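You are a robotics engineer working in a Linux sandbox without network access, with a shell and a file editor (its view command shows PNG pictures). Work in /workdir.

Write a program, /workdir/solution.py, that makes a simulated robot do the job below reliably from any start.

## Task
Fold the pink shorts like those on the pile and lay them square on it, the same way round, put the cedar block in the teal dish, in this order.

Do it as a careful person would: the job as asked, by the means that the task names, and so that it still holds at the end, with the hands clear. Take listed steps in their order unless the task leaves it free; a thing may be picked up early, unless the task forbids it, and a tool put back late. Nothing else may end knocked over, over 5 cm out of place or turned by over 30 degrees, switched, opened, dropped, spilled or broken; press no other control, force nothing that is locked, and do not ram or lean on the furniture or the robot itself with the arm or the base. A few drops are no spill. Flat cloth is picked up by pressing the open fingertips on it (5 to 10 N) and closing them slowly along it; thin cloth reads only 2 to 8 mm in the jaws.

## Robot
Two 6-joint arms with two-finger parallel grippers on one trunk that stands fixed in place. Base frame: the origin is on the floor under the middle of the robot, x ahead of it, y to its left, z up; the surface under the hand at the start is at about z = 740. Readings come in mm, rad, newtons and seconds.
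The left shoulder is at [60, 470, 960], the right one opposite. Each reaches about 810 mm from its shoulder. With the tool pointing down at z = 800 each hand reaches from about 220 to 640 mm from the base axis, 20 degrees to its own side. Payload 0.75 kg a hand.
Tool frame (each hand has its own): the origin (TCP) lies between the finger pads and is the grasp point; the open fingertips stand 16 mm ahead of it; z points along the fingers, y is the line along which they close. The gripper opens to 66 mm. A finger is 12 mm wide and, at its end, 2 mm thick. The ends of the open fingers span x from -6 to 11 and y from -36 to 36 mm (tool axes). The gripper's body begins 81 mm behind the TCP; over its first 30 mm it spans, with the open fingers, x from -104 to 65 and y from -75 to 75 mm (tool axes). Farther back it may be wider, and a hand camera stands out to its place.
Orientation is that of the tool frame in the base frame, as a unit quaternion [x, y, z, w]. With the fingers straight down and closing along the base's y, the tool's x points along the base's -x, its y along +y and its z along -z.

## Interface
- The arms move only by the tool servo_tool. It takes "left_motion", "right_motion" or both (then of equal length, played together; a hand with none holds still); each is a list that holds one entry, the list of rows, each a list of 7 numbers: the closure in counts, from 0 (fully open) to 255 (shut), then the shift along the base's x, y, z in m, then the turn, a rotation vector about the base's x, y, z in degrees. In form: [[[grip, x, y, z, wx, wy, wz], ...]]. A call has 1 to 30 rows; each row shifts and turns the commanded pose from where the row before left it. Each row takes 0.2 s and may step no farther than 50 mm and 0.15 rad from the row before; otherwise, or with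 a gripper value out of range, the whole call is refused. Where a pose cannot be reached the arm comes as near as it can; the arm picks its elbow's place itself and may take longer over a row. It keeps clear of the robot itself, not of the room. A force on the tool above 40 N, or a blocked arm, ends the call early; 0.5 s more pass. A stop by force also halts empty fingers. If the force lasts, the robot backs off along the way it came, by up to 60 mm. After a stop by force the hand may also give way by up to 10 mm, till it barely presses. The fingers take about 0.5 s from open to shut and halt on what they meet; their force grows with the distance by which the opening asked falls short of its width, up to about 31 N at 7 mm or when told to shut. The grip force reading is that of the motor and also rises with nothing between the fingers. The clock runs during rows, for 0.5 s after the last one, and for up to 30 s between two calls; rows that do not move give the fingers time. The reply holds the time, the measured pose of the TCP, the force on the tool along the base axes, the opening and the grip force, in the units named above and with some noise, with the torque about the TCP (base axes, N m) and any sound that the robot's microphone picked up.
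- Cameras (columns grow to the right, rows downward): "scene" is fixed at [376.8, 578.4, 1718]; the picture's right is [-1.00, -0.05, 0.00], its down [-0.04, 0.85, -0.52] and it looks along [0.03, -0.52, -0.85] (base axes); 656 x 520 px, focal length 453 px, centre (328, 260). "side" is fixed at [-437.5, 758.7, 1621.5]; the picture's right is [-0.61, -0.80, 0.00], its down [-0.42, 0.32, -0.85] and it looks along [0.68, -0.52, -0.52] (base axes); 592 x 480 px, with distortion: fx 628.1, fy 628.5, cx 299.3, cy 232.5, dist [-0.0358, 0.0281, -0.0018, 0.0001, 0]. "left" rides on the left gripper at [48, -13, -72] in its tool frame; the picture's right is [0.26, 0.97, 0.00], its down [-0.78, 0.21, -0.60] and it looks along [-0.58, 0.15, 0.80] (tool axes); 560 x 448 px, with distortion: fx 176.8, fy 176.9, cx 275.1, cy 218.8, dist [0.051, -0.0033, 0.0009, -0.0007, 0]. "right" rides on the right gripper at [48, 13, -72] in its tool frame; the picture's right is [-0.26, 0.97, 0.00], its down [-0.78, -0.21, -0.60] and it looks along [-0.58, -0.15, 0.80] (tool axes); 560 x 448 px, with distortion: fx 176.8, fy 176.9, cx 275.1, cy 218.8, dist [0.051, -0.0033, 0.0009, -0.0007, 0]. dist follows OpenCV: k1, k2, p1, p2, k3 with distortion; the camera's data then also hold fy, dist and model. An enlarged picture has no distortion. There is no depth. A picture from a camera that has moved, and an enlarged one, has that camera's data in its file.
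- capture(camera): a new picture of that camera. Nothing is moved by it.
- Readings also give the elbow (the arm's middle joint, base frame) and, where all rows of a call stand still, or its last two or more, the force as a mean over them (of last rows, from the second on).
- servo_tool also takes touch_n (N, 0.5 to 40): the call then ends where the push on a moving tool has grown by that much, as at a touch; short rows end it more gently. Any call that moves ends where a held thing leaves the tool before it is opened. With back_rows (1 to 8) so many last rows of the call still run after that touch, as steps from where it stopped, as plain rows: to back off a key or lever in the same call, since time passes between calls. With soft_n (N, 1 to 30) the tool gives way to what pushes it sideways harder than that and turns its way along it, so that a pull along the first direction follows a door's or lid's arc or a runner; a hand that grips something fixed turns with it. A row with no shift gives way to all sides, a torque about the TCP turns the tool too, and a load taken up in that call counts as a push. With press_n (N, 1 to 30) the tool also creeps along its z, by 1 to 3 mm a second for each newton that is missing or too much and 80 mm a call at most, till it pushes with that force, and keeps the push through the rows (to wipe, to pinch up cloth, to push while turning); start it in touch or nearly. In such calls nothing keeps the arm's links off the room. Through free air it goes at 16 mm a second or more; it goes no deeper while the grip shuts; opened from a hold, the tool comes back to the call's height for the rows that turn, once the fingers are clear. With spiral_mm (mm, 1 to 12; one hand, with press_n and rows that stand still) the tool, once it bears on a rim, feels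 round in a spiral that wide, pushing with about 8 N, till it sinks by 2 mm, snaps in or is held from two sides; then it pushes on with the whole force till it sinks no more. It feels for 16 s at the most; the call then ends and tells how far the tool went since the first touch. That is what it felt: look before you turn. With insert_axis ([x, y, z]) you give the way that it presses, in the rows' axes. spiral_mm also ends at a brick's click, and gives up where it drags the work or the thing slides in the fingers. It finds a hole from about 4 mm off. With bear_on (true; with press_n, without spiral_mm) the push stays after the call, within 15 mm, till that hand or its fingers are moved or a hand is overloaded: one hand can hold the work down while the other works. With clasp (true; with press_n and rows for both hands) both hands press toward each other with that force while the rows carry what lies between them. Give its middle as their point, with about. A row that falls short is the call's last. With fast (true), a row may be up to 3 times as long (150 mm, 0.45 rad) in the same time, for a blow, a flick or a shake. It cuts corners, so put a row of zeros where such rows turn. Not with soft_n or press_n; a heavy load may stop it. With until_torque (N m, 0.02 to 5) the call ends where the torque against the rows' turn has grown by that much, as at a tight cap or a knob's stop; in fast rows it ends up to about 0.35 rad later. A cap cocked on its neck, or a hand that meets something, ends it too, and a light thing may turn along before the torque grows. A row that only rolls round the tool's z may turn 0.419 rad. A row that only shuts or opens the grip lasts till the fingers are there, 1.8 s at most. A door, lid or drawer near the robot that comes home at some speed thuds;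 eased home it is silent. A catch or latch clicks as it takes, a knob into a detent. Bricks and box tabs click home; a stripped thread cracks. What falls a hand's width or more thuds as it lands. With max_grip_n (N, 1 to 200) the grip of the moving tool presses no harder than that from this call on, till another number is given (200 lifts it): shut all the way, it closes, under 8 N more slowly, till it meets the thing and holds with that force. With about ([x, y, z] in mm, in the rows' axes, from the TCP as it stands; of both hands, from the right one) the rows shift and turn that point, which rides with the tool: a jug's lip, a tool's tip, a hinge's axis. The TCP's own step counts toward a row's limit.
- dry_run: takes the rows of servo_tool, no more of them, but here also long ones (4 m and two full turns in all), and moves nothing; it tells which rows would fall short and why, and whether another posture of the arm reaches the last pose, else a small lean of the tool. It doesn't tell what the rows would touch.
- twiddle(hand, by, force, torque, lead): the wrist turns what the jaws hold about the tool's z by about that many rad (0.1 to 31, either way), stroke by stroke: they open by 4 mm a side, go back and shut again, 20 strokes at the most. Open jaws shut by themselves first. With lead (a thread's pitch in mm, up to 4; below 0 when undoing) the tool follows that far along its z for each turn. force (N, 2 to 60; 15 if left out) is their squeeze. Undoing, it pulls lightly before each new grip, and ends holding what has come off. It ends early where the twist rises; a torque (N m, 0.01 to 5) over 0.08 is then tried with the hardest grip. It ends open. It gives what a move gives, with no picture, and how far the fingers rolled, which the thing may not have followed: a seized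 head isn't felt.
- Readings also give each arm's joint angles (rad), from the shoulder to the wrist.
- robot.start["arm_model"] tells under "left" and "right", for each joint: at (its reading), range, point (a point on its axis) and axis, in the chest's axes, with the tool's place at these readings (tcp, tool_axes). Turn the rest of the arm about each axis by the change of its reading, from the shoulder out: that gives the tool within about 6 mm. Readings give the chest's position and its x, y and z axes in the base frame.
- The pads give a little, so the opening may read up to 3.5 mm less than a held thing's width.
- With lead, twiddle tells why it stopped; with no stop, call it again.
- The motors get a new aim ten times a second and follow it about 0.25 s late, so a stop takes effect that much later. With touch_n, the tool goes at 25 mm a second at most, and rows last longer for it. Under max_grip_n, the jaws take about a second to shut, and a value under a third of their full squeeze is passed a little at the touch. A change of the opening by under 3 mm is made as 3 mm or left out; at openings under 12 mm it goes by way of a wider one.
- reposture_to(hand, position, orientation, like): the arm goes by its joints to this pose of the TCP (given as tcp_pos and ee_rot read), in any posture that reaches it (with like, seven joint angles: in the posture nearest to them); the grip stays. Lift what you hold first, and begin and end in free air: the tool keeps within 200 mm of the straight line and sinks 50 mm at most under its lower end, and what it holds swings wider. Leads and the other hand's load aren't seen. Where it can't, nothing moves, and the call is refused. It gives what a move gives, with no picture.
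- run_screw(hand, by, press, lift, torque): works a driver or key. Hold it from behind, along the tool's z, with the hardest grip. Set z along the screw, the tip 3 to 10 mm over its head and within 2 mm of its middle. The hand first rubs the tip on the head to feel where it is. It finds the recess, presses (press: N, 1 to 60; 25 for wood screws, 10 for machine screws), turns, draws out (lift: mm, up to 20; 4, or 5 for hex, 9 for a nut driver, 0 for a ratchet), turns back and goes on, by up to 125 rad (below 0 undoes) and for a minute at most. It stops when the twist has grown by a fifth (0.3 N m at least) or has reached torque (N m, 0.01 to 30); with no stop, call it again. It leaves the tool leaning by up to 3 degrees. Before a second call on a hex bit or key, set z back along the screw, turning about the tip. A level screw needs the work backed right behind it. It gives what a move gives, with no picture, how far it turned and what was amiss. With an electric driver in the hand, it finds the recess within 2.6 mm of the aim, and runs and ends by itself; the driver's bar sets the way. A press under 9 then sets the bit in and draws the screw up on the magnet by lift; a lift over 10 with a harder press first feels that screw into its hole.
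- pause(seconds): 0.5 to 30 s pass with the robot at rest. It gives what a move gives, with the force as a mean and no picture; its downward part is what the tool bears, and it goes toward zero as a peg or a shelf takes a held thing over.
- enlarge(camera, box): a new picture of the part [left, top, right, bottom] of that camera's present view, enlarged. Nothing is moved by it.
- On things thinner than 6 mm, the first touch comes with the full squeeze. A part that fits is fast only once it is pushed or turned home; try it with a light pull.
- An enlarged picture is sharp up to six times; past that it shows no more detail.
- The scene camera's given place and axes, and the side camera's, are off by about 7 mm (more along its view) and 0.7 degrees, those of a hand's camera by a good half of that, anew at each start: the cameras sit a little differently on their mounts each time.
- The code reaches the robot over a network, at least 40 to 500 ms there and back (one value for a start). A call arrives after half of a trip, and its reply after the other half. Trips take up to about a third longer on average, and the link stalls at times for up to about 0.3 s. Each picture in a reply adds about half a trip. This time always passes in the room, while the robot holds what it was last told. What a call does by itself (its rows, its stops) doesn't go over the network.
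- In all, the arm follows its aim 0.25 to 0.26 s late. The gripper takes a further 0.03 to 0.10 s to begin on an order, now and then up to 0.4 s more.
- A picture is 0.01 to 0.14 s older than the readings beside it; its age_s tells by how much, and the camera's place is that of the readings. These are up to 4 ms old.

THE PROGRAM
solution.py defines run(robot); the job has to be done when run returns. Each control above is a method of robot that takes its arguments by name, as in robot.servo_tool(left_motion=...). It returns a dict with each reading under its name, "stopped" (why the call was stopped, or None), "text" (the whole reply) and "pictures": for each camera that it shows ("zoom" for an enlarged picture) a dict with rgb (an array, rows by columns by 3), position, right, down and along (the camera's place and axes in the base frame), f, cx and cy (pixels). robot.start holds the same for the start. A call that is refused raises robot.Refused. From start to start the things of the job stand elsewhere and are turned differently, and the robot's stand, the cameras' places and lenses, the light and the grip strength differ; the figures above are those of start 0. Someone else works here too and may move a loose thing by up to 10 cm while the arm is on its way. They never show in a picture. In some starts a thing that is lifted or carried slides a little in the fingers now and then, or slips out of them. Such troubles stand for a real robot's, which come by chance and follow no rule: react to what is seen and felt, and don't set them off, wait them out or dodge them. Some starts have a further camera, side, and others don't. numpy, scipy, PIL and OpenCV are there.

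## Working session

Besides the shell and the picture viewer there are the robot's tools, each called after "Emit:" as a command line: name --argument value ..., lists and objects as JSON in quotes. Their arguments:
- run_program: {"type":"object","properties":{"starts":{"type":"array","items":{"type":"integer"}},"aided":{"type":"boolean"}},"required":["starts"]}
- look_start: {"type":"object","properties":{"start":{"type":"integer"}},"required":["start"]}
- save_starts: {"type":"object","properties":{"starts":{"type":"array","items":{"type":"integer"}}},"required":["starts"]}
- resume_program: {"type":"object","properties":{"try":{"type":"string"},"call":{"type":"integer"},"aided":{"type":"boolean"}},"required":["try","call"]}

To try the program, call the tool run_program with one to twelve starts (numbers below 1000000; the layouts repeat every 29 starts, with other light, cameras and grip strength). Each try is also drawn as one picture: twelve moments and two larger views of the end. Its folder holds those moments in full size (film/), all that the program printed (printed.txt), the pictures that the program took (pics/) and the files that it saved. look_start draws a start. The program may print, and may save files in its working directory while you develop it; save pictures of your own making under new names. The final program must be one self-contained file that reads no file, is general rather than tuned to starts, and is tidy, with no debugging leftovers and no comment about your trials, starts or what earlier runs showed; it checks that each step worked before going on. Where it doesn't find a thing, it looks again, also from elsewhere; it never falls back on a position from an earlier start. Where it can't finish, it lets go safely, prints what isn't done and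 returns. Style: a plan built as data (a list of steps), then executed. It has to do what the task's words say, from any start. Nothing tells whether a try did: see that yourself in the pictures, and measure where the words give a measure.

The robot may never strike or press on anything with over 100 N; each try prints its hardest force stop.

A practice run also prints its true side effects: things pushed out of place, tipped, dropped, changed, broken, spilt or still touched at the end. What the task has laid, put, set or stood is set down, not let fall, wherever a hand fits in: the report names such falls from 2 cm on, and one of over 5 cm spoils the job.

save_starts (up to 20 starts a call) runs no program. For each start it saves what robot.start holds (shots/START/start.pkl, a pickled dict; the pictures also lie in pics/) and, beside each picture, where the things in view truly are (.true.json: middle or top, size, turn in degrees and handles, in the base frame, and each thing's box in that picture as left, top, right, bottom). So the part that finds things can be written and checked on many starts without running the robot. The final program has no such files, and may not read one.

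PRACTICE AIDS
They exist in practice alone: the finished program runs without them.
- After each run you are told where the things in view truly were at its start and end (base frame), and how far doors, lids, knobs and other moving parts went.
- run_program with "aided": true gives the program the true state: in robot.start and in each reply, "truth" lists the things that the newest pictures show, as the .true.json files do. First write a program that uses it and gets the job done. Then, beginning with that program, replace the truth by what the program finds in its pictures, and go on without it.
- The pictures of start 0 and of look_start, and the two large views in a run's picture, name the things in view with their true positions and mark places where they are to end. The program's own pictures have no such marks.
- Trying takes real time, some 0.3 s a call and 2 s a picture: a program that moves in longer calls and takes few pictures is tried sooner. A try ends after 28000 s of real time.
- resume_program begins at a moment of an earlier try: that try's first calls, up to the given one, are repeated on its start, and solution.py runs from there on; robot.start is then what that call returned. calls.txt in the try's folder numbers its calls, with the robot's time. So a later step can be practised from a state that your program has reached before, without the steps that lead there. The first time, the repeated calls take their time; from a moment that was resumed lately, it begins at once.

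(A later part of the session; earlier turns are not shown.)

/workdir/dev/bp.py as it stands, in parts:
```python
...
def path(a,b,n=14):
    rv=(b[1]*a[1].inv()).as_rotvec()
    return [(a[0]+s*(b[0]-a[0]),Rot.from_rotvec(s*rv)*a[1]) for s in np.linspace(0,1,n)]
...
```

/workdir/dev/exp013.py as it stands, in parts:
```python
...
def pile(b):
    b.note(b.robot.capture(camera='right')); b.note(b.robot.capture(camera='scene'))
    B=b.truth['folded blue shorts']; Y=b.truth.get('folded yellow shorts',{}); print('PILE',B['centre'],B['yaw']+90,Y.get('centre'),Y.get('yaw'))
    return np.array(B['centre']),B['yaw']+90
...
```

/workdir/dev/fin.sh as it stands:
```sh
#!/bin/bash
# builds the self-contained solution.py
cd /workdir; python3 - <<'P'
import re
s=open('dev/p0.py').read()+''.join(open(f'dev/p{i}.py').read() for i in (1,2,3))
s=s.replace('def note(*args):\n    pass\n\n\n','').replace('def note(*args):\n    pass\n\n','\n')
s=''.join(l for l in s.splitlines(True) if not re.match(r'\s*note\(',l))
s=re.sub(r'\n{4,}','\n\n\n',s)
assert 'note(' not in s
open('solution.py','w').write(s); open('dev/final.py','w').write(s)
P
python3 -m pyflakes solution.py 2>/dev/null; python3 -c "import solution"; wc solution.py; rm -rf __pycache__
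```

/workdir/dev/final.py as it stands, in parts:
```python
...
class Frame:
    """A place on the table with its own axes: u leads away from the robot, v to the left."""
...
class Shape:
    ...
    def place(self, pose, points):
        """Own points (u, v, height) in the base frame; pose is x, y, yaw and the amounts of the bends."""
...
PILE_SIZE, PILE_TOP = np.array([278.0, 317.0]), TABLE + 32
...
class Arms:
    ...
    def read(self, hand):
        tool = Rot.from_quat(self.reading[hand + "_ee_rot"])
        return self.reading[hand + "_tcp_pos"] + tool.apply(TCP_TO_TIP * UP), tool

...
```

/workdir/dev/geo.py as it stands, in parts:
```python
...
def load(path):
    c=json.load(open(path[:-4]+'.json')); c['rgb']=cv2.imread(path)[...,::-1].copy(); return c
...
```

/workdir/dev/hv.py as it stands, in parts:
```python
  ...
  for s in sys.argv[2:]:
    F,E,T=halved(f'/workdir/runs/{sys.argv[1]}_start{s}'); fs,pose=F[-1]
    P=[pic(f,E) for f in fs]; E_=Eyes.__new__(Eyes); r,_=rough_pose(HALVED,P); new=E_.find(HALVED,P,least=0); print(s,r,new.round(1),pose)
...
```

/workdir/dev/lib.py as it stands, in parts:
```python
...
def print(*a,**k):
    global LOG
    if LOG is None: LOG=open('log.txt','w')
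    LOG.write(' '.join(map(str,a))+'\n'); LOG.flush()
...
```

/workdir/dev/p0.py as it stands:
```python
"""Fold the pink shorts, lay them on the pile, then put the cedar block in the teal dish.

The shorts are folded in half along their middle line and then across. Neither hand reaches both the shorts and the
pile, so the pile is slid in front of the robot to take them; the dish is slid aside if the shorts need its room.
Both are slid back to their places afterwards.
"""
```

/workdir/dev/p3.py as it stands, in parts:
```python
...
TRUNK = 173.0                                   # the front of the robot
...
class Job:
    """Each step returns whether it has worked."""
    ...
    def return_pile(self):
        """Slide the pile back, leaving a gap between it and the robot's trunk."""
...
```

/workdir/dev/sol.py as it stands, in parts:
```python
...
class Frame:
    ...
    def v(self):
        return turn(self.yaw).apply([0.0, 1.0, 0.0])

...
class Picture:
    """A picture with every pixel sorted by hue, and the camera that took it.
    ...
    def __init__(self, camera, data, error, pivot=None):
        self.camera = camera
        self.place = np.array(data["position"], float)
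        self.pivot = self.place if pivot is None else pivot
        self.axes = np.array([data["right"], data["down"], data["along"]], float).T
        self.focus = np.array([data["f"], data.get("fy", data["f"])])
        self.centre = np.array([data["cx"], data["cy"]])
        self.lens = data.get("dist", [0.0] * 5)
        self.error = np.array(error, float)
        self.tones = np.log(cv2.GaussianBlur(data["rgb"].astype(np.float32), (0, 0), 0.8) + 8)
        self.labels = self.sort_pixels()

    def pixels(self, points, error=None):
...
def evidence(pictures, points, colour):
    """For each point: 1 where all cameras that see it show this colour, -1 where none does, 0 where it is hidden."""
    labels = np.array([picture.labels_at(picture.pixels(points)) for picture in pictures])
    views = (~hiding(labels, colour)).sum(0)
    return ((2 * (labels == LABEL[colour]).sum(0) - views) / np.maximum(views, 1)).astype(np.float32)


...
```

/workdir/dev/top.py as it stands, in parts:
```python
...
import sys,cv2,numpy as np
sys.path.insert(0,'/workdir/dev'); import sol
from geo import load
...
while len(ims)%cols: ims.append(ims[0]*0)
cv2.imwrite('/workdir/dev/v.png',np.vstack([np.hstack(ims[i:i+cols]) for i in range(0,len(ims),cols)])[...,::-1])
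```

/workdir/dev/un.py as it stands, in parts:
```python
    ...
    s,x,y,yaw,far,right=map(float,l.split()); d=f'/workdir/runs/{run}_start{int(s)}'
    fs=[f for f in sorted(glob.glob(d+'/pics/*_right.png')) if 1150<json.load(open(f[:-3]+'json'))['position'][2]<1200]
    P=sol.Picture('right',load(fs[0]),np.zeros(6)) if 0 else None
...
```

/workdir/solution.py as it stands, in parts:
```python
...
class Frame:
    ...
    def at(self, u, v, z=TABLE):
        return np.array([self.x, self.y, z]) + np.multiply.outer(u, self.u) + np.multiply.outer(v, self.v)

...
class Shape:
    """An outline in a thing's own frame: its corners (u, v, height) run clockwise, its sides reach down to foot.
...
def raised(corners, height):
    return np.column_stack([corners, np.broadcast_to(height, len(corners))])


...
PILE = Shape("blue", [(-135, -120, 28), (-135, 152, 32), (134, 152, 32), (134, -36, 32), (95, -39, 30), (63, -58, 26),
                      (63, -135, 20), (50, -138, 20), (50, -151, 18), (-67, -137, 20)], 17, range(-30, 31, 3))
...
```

View /workdir/runs/051_start324/film.png

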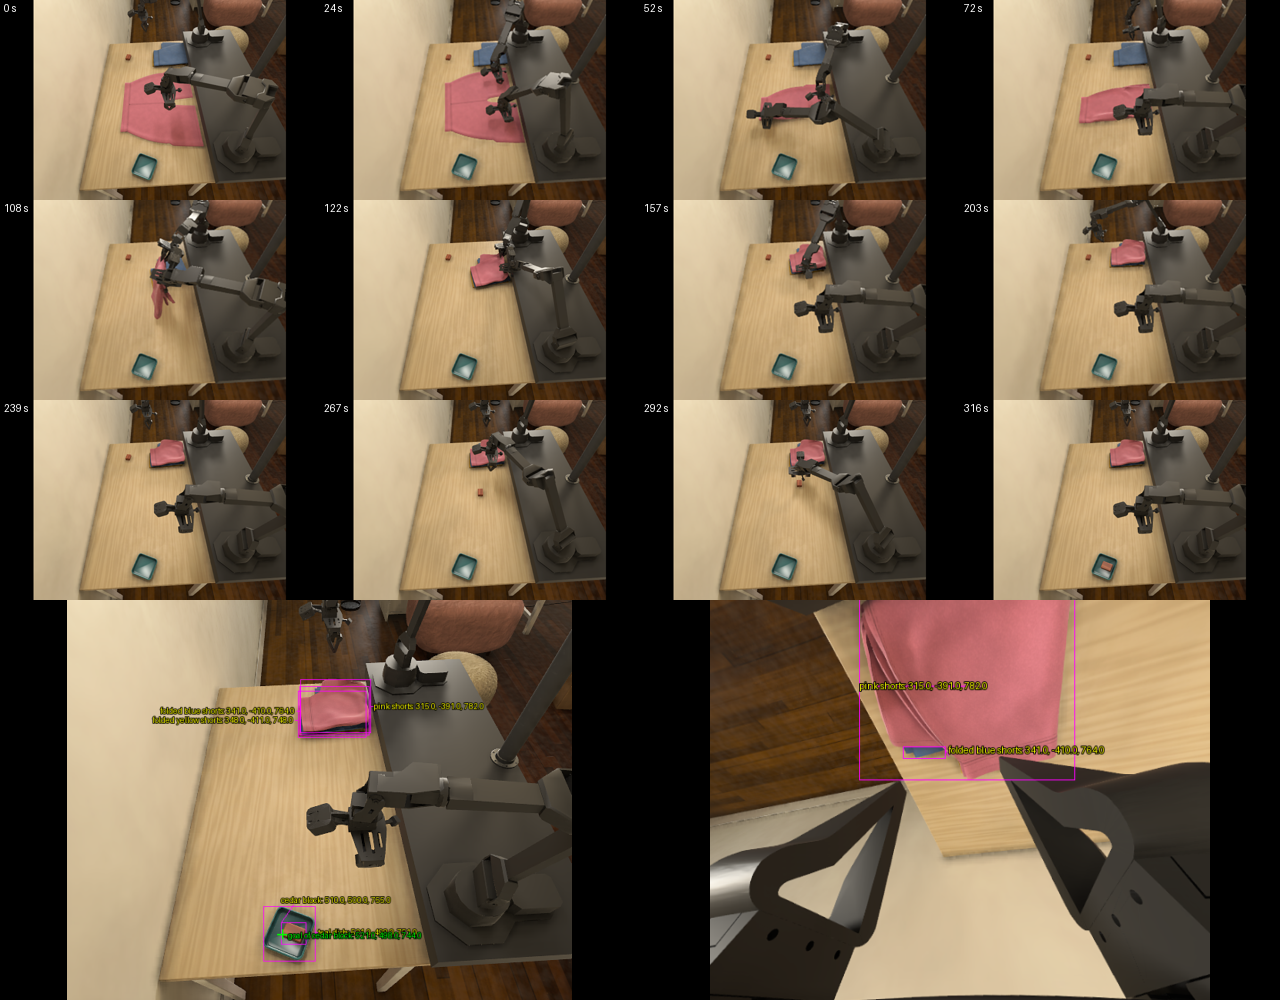

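```bash
cd /workdir; cat > dev/st.py <<'E'
import sys,glob,re,json,numpy as np
np.set_printoptions(precision=1,suppress=True,linewidth=200)
def out(m):
    Q=np.vstack([np.array(json.loads(m[0]))[:,:2],json.loads(m[2])]); return [Q[:,0].max()-278,Q[:,1].max(),-Q[:,0].min(),-Q[:,1].min()-317]
A=[]
for d in sorted(sum([glob.glob(f'/workdir/runs/{r}_start*') for r in sys.argv[1:]],[])):
    L=open(d+'/log.txt').read(); R=lambda t:re.findall(rf'RESULT {t} \S+ (\S+) (\S+) C(\S+) pile (\S+) (\S+)',L)
    o=re.findall(r'n: off (\[[^]]*\])\n n: o ([^;]*);\n n: pulled \S.*? left (\[[^]]*\])',L)
    b=re.findall(r'beyond (\[[^]]*\])',L)
    if not b or not o: continue
    seen=np.array(b[-1].strip('[]').split(),float); e=np.array(out(R('end')[-1])); l=np.array(out(R('laid2')[-1]))
    left=np.array(o[-1][2].strip('[]').replace(',',' ').split(),float); off=np.array(o[-1][1].split(),float)
    p0=np.array(json.loads(R('hang2')[0][3])); p1=np.array(json.loads(R('end')[-1][3]))
    A.append([*seen,*e,l[0],*left,*off,(p1-p0)[0],len(o)]); print(d[14:],np.array(A[-1]))
A=np.array(A); print(A.mean(0)); print(A.std(0))
print('length',(A[:,0]+A[:,2]).mean(),(A[:,0]+A[:,2]).std())
X=np.c_[A[:,9:11].mean(1),np.ones(len(A))]; c=np.linalg.lstsq(X,A[:,2],rcond=None)[0]; print('near vs way left',c,(A[:,2]-X@c).std())
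E
python3 dev/st.py 042 043 046 050; grep -n "def see_packet" -A18 dev/p3.py; grep -n "def lay_on_pile" -A28 dev/p3.py
```

```text
042_start262 [-11.    2.    8.   -9.  -13.   -1.   -4.  -11.  -13.    5.    1.   -0.    6.    0.9  -1.    1. ]
042_start266 [  4.    9.   -1.   -6.    2.    9.  -10.   -7.    1.   -0.   -6.   -0.    2.    2.8  -1.    1. ]
042_start269 [ -6.    6.    2.  -15.   -2.    6.  -13.  -16.   -3.    3.   -6.   -0.    2.    0.7  -2.    1. ]
042_start270 [ -9.   -6.   -9.  -15.   -6.  -13.  -20.  -20.   -6.    5.   -5.   -1.   -1.    2.7 -20.    1. ]
043_start273 [  6.    2.    4.   -3.    6.    5.    2.   -1.    6.   -0.  -10.    0.   -3.   -0.2  -3.    2. ]
043_start274 [  4.    7.    2.   -0.    1.    6.  -15.    4.    0.   -1.   -5.    1.   -1.   -0.2  -1.    1. ]
043_start275 [-1.   0.   2.  -0.   1.  -9.   1.   2.   0.  -5.  -4.  -0.  -7.  -1.3 -2.   1. ]
043_start276 [  1.   11.   10.    4.    6.    7.    1.    9.    5.   -1.  -13.   -1.   -3.    0.1  -3.    2. ]
043_start277 [ 2.   5.   3.  -6.   5.  -1.  -2.  -4.   4.   1.  -3.   1.  -3.  -0.9 -2.   2. ]
043_start278 [ 2.   9.  13.   6.   6.  -5.  -1.   6.   7.  -6.  -8.   1.  -8.   0.7 -4.   2. ]
043_start279 [-6.   9.   8.  -7.  -7.   4.  -3.  -6.  -7.   4.  -5.  -1.   2.   0.1 -1.   2. ]
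043_start280 [-4.  10.   5.   1.   3.   5.  -3.   5.   3.  -7.  -0.  -0.  -1.  -0.4 -2.   1. ]
043_start281 [ -4.  13. -11. -17.  -8.   3. -18. -16.  -8.  -3.  -1.   1.   8.   0.   0.   1.]
043_start282 [ 4.   8.   6.  -3.   0.  -4.   0.   0.   0.  -1.  -3.   1.  -5.  -1.5 -2.   1. ]
043_start283 [ 0.  12.  -0.  -6.   5.  14.  -2.  -7.   4.   2.  -1.   0.  -5.  -1.2 -2.   1. ]
043_start291 [ -3.   -5.    8.  -10.   -6.   -9.   -6.   -8.   -6.   -5.   -2.   -1.   -1.   -0.6   0.    1. ]
046_start281 [-6.  14.   6.   7.  -5.   2.  -4.   4.  -4.   5.  -2.  -1.  -2.  -1.5 -3.   2. ]
046_start284 [ -2.    7.   10.  -13.   -7.    1.    5.   -8.   -6.    0.   -6.    1.    3.   -0.7  -1.    1. ]
046_start285 [-4.  -7.   5.  -5.   1.  -8.   4.  -4.   0.  13.  -3.   0.  -4.  -0.9 -1.   2. ]
046_start286 [-4.  -4.   1.   4.  -5.  -9.  -3.   2.  -5.  -4.  -4.  -1.  -6.  -0.1 -2.   1. ]
046_start287 [ -3.   -2.    7.    0.    0.  -14.    2.    2.   -1.    6.   -4.    0.   -5.   -1.7  -3.    1. ]
046_start288 [  8.   -9.    7.  -11.   16.   -7.    4.  -14.   16.   -5.   -6.    1.   -1.   -1.2  -9.    2. ]
046_start289 [ -5.    9.   11.    3.   -8.    4.   -1.    2.   -8.    4.  -11.   -1.    0.    0.2  -3.    2. ]
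046_start290 [ -5.  -6.   7.  -5.  -4.  -7.  -6. -10.  -4.   3.  -5.  -0.  -6.   1.  -2.   1.]
046_start292 [ -0.   -5.    9.  -10.    1.  -13.    0.   -9.    1.   -2.   -3.    0.   -0.   -1.1  -3.    2. ]
046_start293 [-3.   8.   9.   4.   1.   2.  -4.  -2.   1.   2.  -6.   1.  -3.  -1.1 -5.   2. ]
046_start294 [ 15.    8.    3.   -2.   10.   15.   -3.   -1.   11.   -4.  -13.    1.    3.    1.4  -1.    1. ]
046_start295 [ -0.    0.    4.  -10.   -4.   -1.   -2.   -8.   -5.   -4.  -10.   -1.    3.   -0.6  -1.    1. ]
050_start203 [ -3.   -8.   13.  -16.    0.  -11.   -2.   -8.    0.   -1.   -6.    0.    0.    0.5  -3.    2. ]
050_start218 [ -0.    3.   -3.   -7.    5.  -11.   -9.   -5.    6.  -11.   -2.   -3.   -3.   -1.3  -3.    1. ]
050_start232 [ -6.   -2.    8.   -8.   -1.   -1.   10.  -10.   -1.    6.   -4.    1.    1.   -0.3  -1.    1. ]
050_start241 [ -8.   2.  -2.  -5. -10.  -9. -14.   0. -10.  -2.  -6.  -2.  -0.   0.  -1.   1.]
050_start245 [ 1.  14.   5.  -4.   2.  15.  -8.   0.   2.  -3.  -8.  -1.   6.   0.5 -2.   1. ]
050_start255 [ -2.   8.  15.  -7.   1.   5.   4.  -4.   1.  -3. -12.  -2.   3.  -1.  -2.   1.]
050_start283 [-1.  3.  4.  0.  6.  5. -6.  0.  6.  2. -5.  0. -3. -1. -4.  2.]
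050_start288 [  4.   -8.    9.   -4.   11.   -5.    6.  -11.   10.   -7.   -7.   -2.   -1.   -2.3  -3.    1. ]
050_start295 [  2.   -6.    9.    7.   -2.   -7.  -24.   16.   -2.   -3.   -9.    2.   -8.   -0.2  -1.    1. ]
050_start309 [  6.   9.   3.   3.   3.   9. -10.   6.   1.   1.  -4.   3.  -1.  -0.  -4.   2.]
050_start310 [ -1.    3.    0.    3.    1.   -6.  -27.   -1.    1.    2.   -3.   -0.   -3.   -0.8  -2.    2. ]
050_start6 [ 13.   -2.    2.    6.   13.   -2.  -13.    5.   12.   -8.  -12.   -0.   -4.   -0.5  -5.    2. ]
[-0.6  3.   4.8 -3.9  0.5 -0.9 -4.8 -3.2  0.2 -0.6 -5.5 -0.1 -1.2 -0.3 -2.8  1.4]
[5.4 6.8 5.3 6.6 6.2 7.9 8.1 7.4 6.1 4.6 3.5 1.1 3.7 1.1 3.2 0.5]
length 4.175 7.680779582828817
near vs way left [-0.2  4.1] 5.294535185123499
467:    def see_packet(self):
468-        """Trace the outline of the folded shorts: it tells how they lie, and from now on where the pile is."""
469-        pile = self.pile
470-        self.arms.travel({LEFT: HOME[LEFT], RIGHT: (np.array([pile.x - 45, pile.y + 10, 1100.0]), attitude(4, -3), OPEN)})
471-        note("snap", "end")
472-        pictures, top = self.eyes.look([RIGHT]), PILE_TOP + 14
473-        rays = [Frame(pile.x, pile.y, angle) for angle in range(360, 0, -6)]
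474-        corners = pile.local([ray.at(0, pink_extent(pictures, ray, np.arange(-4, 5, 2), np.arange(70.0, 270.0), top)) for ray in rays])
475-        self.pile_shape = Shape("pink", raised(corners, top - TABLE), top - TABLE - 6, PILE.yaws)
476-        beyond = np.array([corners.max(0), -corners.min(0)]) - PILE_SIZE / 2
477-        note("n:", f"beyond {beyond.round().ravel()};")
478-        if beyond.max() > 15 or beyond.min() < -25:
479-            print(f"The folded shorts seem to lie up to {np.abs(beyond).max():.0f} mm off the pile's edges.")
480-        return beyond.min() > -70
481-
482-    # ---- the block
483-
484-    def look_for(self, shape, hand, near=None, here=False):
485-        """Find a small thing with this hand's camera, from above where it was last seen or else from the hand's side."""
428:    def lay_on_pile(self):
429-        """Draw the hanging shorts over the pile from its far edge, and pull them on till they lie on it."""
430-        arms, over = self.arms, self.over_pile
431-        arms.move(*(over(*point) for point in LAYING[:2]), step=35)
432-        note("snap", "hang2")
433-        arms.move(*(over(*point) for point in LAYING[2:]), step=30)
434-        if not arms.holding(HANDS):
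435-            raise Failed("the shorts slipped from the fingers")
436-        self.follow_pile()
437-        for pulls_left in range(7, -1, -1):
438-            ahead, left, angle = self.offset = self.see_offset()
439-            note("n:", f"o {ahead:.0f} {left:.0f} {np.degrees(angle):.1f};")
440-            lacks = np.clip(np.minimum(ahead - angle * self.holds, self.way_left(self.pile) + 18), 0, 14)
441-            if lacks.max() < 3 or not pulls_left:
442-                break
443-            self.short = self.short - lacks
444-            arms.move(over(*LAYING[-1]), step=12)
445-        note("n:", f"pulled {-self.short.round()} left {self.way_left(self.pile).round()} aside {left:.0f};")
446-        note("snap", "laid2")
447-        self.short = self.way_left(self.target)
448-        return max(abs(ahead), abs(left)) + 100 * abs(angle) < self.tolerances.pop(0)
449-
450-    def take_back(self):
451-        """Peel the shorts off the pile again, and shift the way of the hands by as much as they lay off."""
452-        self.arms.move(*(self.over_pile(*point) for point in LAYING[-2::-1]), step=30)
453-        ahead, left, angle = 0.9 * self.offset
454-        self.target = Frame(*self.target.at(-ahead, -left)[:2], self.target.yaw - np.degrees(angle))
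455-        self.short = self.short + STANDOFF
456-
```

```bash
cd /workdir; cat runs/047_start*/printed.txt runs/048_start*/printed.txt | sort | uniq -c; for s in 319 324 331 322; do echo $s; ls runs/051_start$s/pics/*_scene.png | sed 's/.*\///; s/_scene.png//' | tr '\n' ' '; echo; done
```

```text
      1 The folded shorts seem to lie up to 15 mm off the pile's edges.
      1 The folded shorts seem to lie up to 18 mm off the pile's edges.
      2 The folded shorts seem to lie up to 19 mm off the pile's edges.
319
000 004 008 019 032 043 054 059 071 083 087 104 106 109 112 115 121 123 126 129 132 142 153 164 175 186 197 208 219 229 239 249 259 269 279 289 294 299 314 319 327 336 
324
000 004 008 021 034 044 055 060 072 076 094 096 099 104 108 113 122 133 144 155 166 177 188 199 204 209 224 229 239 244 252 261 
331
000 004 008 021 034 045 056 061 073 085 089 106 108 111 114 117 126 137 148 153 158 174 179 187 196 
322
000 004 008 021 034 045 056 061 073 085 089 107 109 112 115 118 127 138 149 154 159 175 180 188 194 199 207 216 
```

```bash
cd /workdir; cat > dev/pv.py <<'E'
import sys,glob,cv2,json,numpy as np
sys.path.insert(0,'/workdir/dev')
from geo import *
import sol
d=f'/workdir/runs/{sys.argv[1]}'; ims=[]; W=260
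for f in sorted(glob.glob(d+'/pics/*_right.png')):
    n=int(f[-13:-10]); z=json.load(open(f[:-3]+'json'))['position'][2]
    if n<int(sys.argv[2]) or z<1140: continue
    p=load(f); P=sol.Picture('right',p,np.zeros(6))
    x,y=np.mgrid[100:700:2,-800:100:2]; pts=np.stack([x,y,x*0+785],-1); e=sol.evidence([P],pts,'pink')>0
    if e.sum()<1000: continue
    q=pts[e]; print(n,q.mean(0).round()[:2],'xmin',np.percentile(q[:,0],0.1),'xmax',np.percentile(q[:,0],99.9))
    X,Y=np.meshgrid(np.arange(560,120,-1.),np.arange(q[:,1].mean()+220,q[:,1].mean()-220,-1.),indexing='ij'); uv=P.pixels(np.stack([X,Y,X*0+783],-1)).astype(np.float32)
    im=cv2.resize(cv2.remap(p['rgb'],uv[...,0],uv[...,1],cv2.INTER_CUBIC),(W,W),interpolation=cv2.INTER_AREA)
    cv2.putText(im,f'{n} y{q[:,1].mean():.0f}',(4,16),0,0.55,(0,255,0),2); ims.append(im)
while len(ims)%6: ims.append(ims[0]*0)
cv2.imwrite('/workdir/dev/v.png',np.vstack([np.hstack(ims[i:i+6]) for i in range(0,len(ims),6)])[...,::-1])
E
python3 dev/pv.py 051_start319 135
```

```text
141 [ 325. -179.] xmin 190.0 xmax 470.0
152 [ 329. -285.] xmin 196.0 xmax 470.0
163 [ 318. -401.] xmin 180.0 xmax 464.0
174 [ 329. -341.] xmin 188.0 xmax 476.0
185 [ 317. -397.] xmin 178.0 xmax 468.0
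196 [ 329. -340.] xmin 190.0 xmax 474.0
207 [ 317. -397.] xmin 180.0 xmax 466.0
218 [ 328. -344.] xmin 190.0 xmax 476.0
228 [ 318. -399.] xmin 182.0 xmax 466.0
238 [ 331. -345.] xmin 192.0 xmax 478.0
248 [ 319. -400.] xmin 182.0 xmax 466.0
258 [ 331. -348.] xmin 192.0 xmax 478.0
268 [ 317. -399.] xmin 180.0 xmax 468.0
278 [ 328. -349.] xmin 188.0 xmax 474.0
288 [ 315. -401.] xmin 176.0 xmax 466.0
```

View /workdir/dev/v.png

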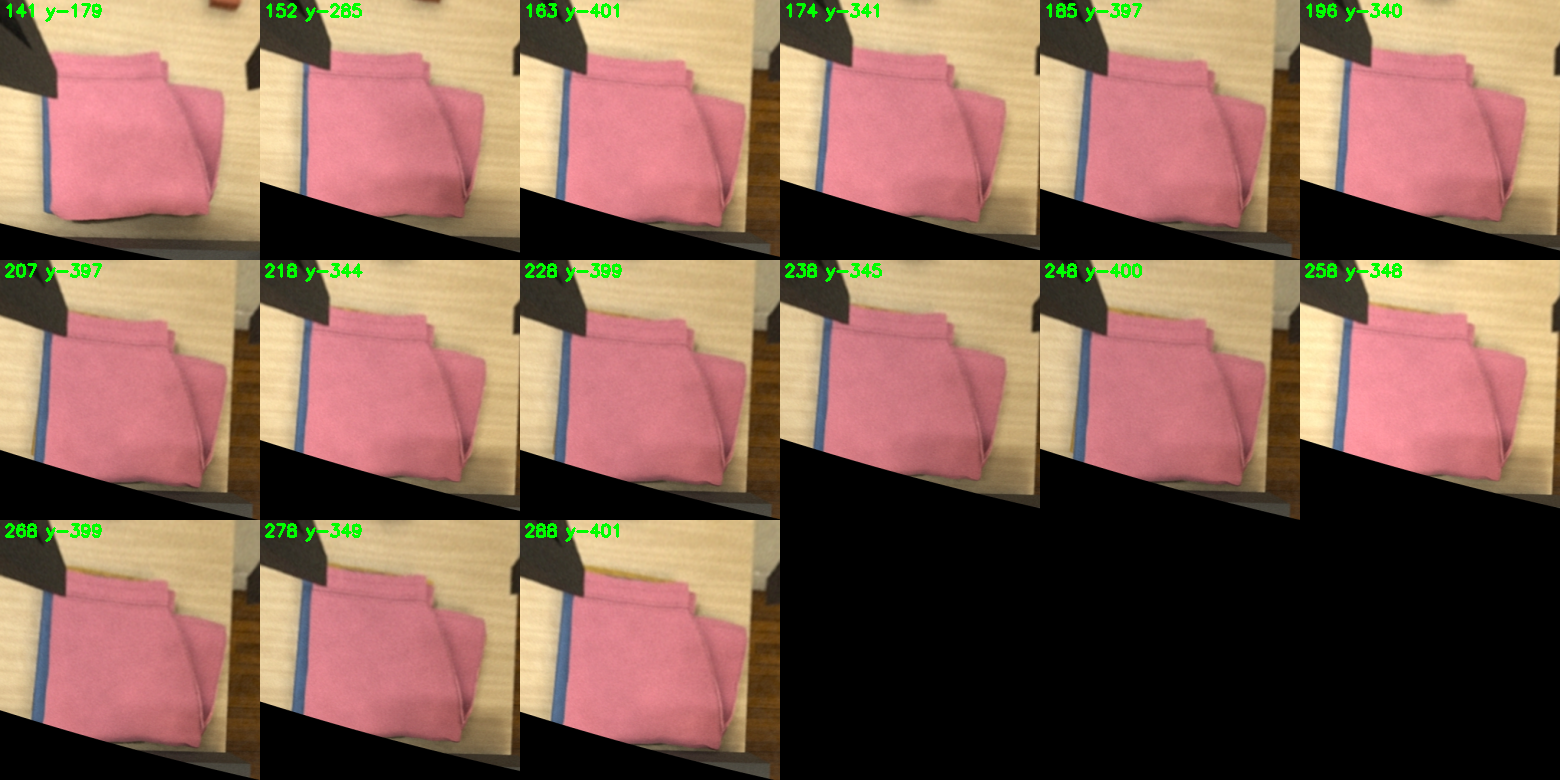

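```bash
cd /workdir; python3 - <<'E'
import glob,json
for d in sorted(glob.glob('runs/04[678]_start*')+glob.glob('runs/05[01]_start*'),key=lambda f:int(f.split('start')[1])%29):
    Z=[(int(f[-13:-10]),json.load(open(f[:-3]+'json'))['position']) for f in sorted(glob.glob(d+'/pics/*_right.png'))]
    k=[i for i,(n,p) in enumerate(Z) if 1175<p[2]<1215]
    if not k: print(d,'?',[round(p[2]) for n,p in Z]); continue
    after=[p for n,p in Z[k[-1]+1:] if 1150<p[2]<1175]
    if len(after)>2: print(int(d.split('start')[1])%29,d[5:],len(after),[(round(p[0]),round(p[1])) for p in after])
E
grep -n "def move_pile" -A18 dev/p3.py; grep -n "def return_pile" -A12 dev/p3.py; grep -l "touch" runs/0*/printed.txt | head
```

```text
1 051_start320 3 [(300, -341), (281, -498), (282, -496)]
2 051_start321 3 [(308, -344), (282, -498), (284, -493)]
5 051_start324 7 [(270, -301), (271, -405), (294, -343), (271, -403), (273, -393), (278, -340), (270, -403)]
5 050_start295 3 [(293, -300), (279, -404), (283, -395)]
7 047_start297 3 [(322, -308), (311, -433), (312, -429)]
9 047_start299 3 [(302, -340), (274, -483), (278, -487)]
9 050_start241 3 [(310, -347), (273, -494), (278, -498)]
13 047_start303 3 [(298, -335), (279, -466), (282, -457)]
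15 047_start305 3 [(338, -370), (333, -538), (336, -539)]
18 048_start308 3 [(325, -357), (312, -511), (312, -509)]
20 048_start310 3 [(299, -326), (273, -448), (276, -443)]
21 048_start311 3 [(309, -315), (289, -449), (287, -442)]
27 046_start288 3 [(321, -346), (314, -492), (315, -480)]
27 050_start288 3 [(318, -354), (314, -502), (318, -491)]
295:    def move_pile(self, goal, least_x=0.0, most_beyond=17.0):
296-        """Push till the pile is at goal and all of it beyond least_x; only a zigzag takes it away from the robot."""
297-        for _ in range(7):
298-            pile, shape = self.pile, self.pile_shape
299-            beside, beyond = abs(goal.y - pile.y), max(0, pile.x - goal.x)
300-            if np.hypot(beside / 22, beyond / most_beyond) < 1:
301-                if shape.place([pile.x, pile.y, pile.yaw], shape.corners)[:, 0].min() > least_x:
302-                    return True
303-                self.push_aside(Frame(pile.x + 15, pile.y + 55, goal.yaw))
304-            elif beside > min(beyond, 22):
305-                self.push_aside(goal)
306-            else:
307-                self.push_back(beyond)
308-        return False
309-
310-    def fetch_pile(self):
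311-        """Slide the pile to where both hands reach over it."""
312-        self.see_pile(Frame(360, -460, 0))
313-        home = self.pile_home = self.pile_home or self.pile
321:    def return_pile(self):
322-        """Slide the pile back, leaving a gap between it and the robot's trunk."""
323-        home = self.pile_home
324-        if home is None:
325-            return True
326-        gap = np.clip(TRUNK + 162 - home.x, 0, 26)
327-        self.move_pile(Frame(home.x + gap, home.y - 7, home.yaw), TRUNK + 7, min(17, 38 - gap))
328-        return np.hypot(self.pile.x - home.x, self.pile.y - home.y) < 45 and abs(self.pile.yaw - home.yaw) < 25
329-
330-    # ---- folding the shorts across, onto the pile
331-
332-    @staticmethod
333-    def across(frame, tips, pitch=0.0):
runs/003_start7/printed.txt
runs/004_start3/printed.txt
runs/004_start32/printed.txt
runs/004_start33/printed.txt
runs/004_start4/printed.txt
```

```bash
cd /workdir; python3 - <<'E'
s=open('dev/p3.py').read()
s=s.replace('''    def move_pile(self, goal, least_x=0.0, most_beyond=17.0):
''','''    def nearest(self, pile):
        """How near to the robot the pile's outline comes if it lies like this."""
        return self.pile_shape.place([pile.x, pile.y, pile.yaw], self.pile_shape.corners)[:, 0].min()

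    def move_pile(self, goal, least_x=0.0, most_beyond=17.0):
''')
s=s.replace('''            pile, shape = self.pile, self.pile_shape
            beside, beyond''','''            pile = self.pile
            beside, beyond''')
s=s.replace('''                if shape.place([pile.x, pile.y, pile.yaw], shape.corners)[:, 0].min() > least_x:
''','''                if self.nearest(pile) > min(least_x, self.nearest(goal) - 6):
''')
s=s.replace('''        gap = np.clip(TRUNK + 162 - home.x, 0, 26)
        self.move_pile(Frame(home.x + gap, home.y - 7, home.yaw), TRUNK + 7, min(17, 38 - gap))
''','''        gap = np.clip(TRUNK + 14 - min(home.x - PILE_SIZE[0] / 2 - 9, self.nearest(home)), 0, 30)
        self.move_pile(Frame(home.x + gap, home.y - 7, home.yaw), TRUNK + 7, min(17, 39 - gap))
''')
open('dev/p3.py','w').write(s)
E
diff dev/p3_051.py dev/p3.py; bash dev/fin.sh; sed -n 118,136p runs/051_start319/calls.txt | tr '\n' ';'
```

```text
294a295,298
>     def nearest(self, pile):
>         """How near to the robot the pile's outline comes if it lies like this."""
>         return self.pile_shape.place([pile.x, pile.y, pile.yaw], self.pile_shape.corners)[:, 0].min()
> 
298c302
<             pile, shape = self.pile, self.pile_shape
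---
>             pile = self.pile
301c305
<                 if shape.place([pile.x, pile.y, pile.yaw], shape.corners)[:, 0].min() > least_x:
---
>                 if self.nearest(pile) > min(least_x, self.nearest(goal) - 6):
326,327c330,331
<         gap = np.clip(TRUNK + 162 - home.x, 0, 26)
<         self.move_pile(Frame(home.x + gap, home.y - 7, home.yaw), TRUNK + 7, min(17, 38 - gap))
---
>         gap = np.clip(TRUNK + 14 - min(home.x - PILE_SIZE[0] / 2 - 9, self.nearest(home)), 0, 30)
>         self.move_pile(Frame(home.x + gap, home.y - 7, home.yaw), TRUNK + 7, min(17, 39 - gap))
 1236  8236 66831 solution.py
118 143.9 s capture;119 145.3 s servo_tool;120 147.9 s servo_tool;121 149.4 s servo_tool;122 150.2 s servo_tool;123 151.3 s servo_tool;124 154.5 s servo_tool;125 154.6 s capture;126 154.9 s capture;127 155.1 s capture;128 159.6 s servo_tool;129 160.4 s servo_tool;130 161.7 s servo_tool;131 162.7 s servo_tool;132 163.6 s servo_tool;133 165.2 s servo_tool;134 168.2 s servo_tool;135 168.3 s capture;136 168.5 s capture;
```

```bash
cd /workdir; cat > dev/zz.py <<'E'
import sys,numpy as np,importlib.util
def load(p):
    s=importlib.util.spec_from_file_location('m'+str(abs(hash(p))),p); m=importlib.util.module_from_spec(s); sys.modules[s.name]=m; s.loader.exec_module(m); return m
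for name in ('dev/final_051.py','solution.py'):
    m=load(name); rng=np.random.default_rng(0); print(name)
    for hx,yaw in ((310,0),(311,-2),(330,5),(400,0)):
      for over in (0,8,16,24):
        N,D,NE,ok=[],[],[],0
        for k in range(60):
            j=m.Job.__new__(m.Job); j.pile_home=m.Frame(hx,-415,yaw); j.pile=m.Frame(min(392,hx+52),-210,4); n=[0]
            j.pile_shape=m.Shape('pink',m.raised([(-139-over,-125),(-139-over,158),(139,158),(139,-40),(60,-158)],40),30,m.PILE.yaws)
            def push(end,c,o): n[0]+=1; j.pile=m.Frame(end.x+rng.normal(0,4),end.y+rng.normal(0,5),end.yaw+rng.normal(0,1))
            j.push=push; j.push_back=lambda d:push(m.Frame(*j.pile.at(-d,0)[:2],j.pile.yaw),0,0)
            ok+=any(j.return_pile() for _ in range(3)); N.append(n[0]); D.append(np.hypot(j.pile.x-hx,j.pile.y+415)); NE.append(j.pile_shape.place([j.pile.x,j.pile.y,j.pile.yaw],j.pile_shape.corners)[:,0].min())
        print(' ',hx,yaw,over,'ok',ok,'pushes %.1f max %d'%(np.mean(N),max(N)),'moved %.0f max %.0f'%(np.mean(D),max(D)),'nearest %.0f min %.0f'%(np.mean(NE),min(NE)))
E
python3 dev/zz.py; rm -rf __pycache__; cp solution.py dev/final_052.py; cp dev/p3.py dev/p3_052.py
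```

```text
dev/final_051.py
  310 0 0 ok 60 pushes 2.0 max 2 moved 26 max 38 nearest 193 min 181
  310 0 8 ok 60 pushes 2.1 max 4 moved 27 max 36 nearest 186 min 180
  310 0 16 ok 60 pushes 6.3 max 14 moved 29 max 36 nearest 181 min 165
  310 0 24 ok 60 pushes 13.3 max 14 moved 27 max 37 nearest 171 min 159
  311 -2 0 ok 60 pushes 2.0 max 2 moved 26 max 34 nearest 192 min 182
  311 -2 8 ok 60 pushes 2.6 max 6 moved 27 max 39 nearest 185 min 180
  311 -2 16 ok 60 pushes 8.0 max 14 moved 29 max 36 nearest 181 min 171
  311 -2 24 ok 60 pushes 13.8 max 14 moved 27 max 44 nearest 169 min 157
  330 5 0 ok 60 pushes 2.9 max 8 moved 10 max 18 nearest 186 min 180
  330 5 8 ok 60 pushes 8.2 max 14 moved 16 max 44 nearest 181 min 171
  330 5 16 ok 60 pushes 13.4 max 21 moved 13 max 45 nearest 169 min 156
  330 5 24 ok 60 pushes 13.2 max 21 moved 15 max 45 nearest 162 min 147
  400 0 0 ok 60 pushes 2.0 max 2 moved 8 max 16 nearest 259 min 248
  400 0 8 ok 60 pushes 2.0 max 2 moved 9 max 18 nearest 252 min 243
  400 0 16 ok 60 pushes 2.0 max 2 moved 9 max 19 nearest 243 min 233
  400 0 24 ok 60 pushes 2.0 max 2 moved 9 max 22 nearest 235 min 226
solution.py
  310 0 0 ok 60 pushes 2.0 max 2 moved 26 max 38 nearest 193 min 181
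  310 0 8 ok 60 pushes 2.1 max 4 moved 27 max 36 nearest 186 min 180
  310 0 16 ok 60 pushes 2.6 max 8 moved 31 max 37 nearest 183 min 179
  310 0 24 ok 60 pushes 2.3 max 6 moved 31 max 40 nearest 176 min 171
  311 -2 0 ok 60 pushes 2.0 max 2 moved 25 max 36 nearest 191 min 181
  311 -2 8 ok 60 pushes 2.1 max 4 moved 29 max 37 nearest 187 min 180
  311 -2 16 ok 60 pushes 2.2 max 4 moved 32 max 39 nearest 182 min 176
  311 -2 24 ok 60 pushes 2.4 max 8 moved 32 max 41 nearest 175 min 169
  330 5 0 ok 60 pushes 2.1 max 4 moved 13 max 23 nearest 187 min 181
  330 5 8 ok 60 pushes 2.1 max 6 moved 20 max 29 nearest 188 min 181
  330 5 16 ok 60 pushes 2.2 max 6 moved 27 max 35 nearest 187 min 180
  330 5 24 ok 60 pushes 2.1 max 6 moved 32 max 40 nearest 185 min 179
  400 0 0 ok 60 pushes 2.0 max 2 moved 9 max 21 nearest 259 min 248
  400 0 8 ok 60 pushes 2.0 max 2 moved 8 max 18 nearest 251 min 241
  400 0 16 ok 60 pushes 2.0 max 2 moved 9 max 19 nearest 243 min 232
  400 0 24 ok 60 pushes 2.0 max 2 moved 8 max 17 nearest 235 min 220
```

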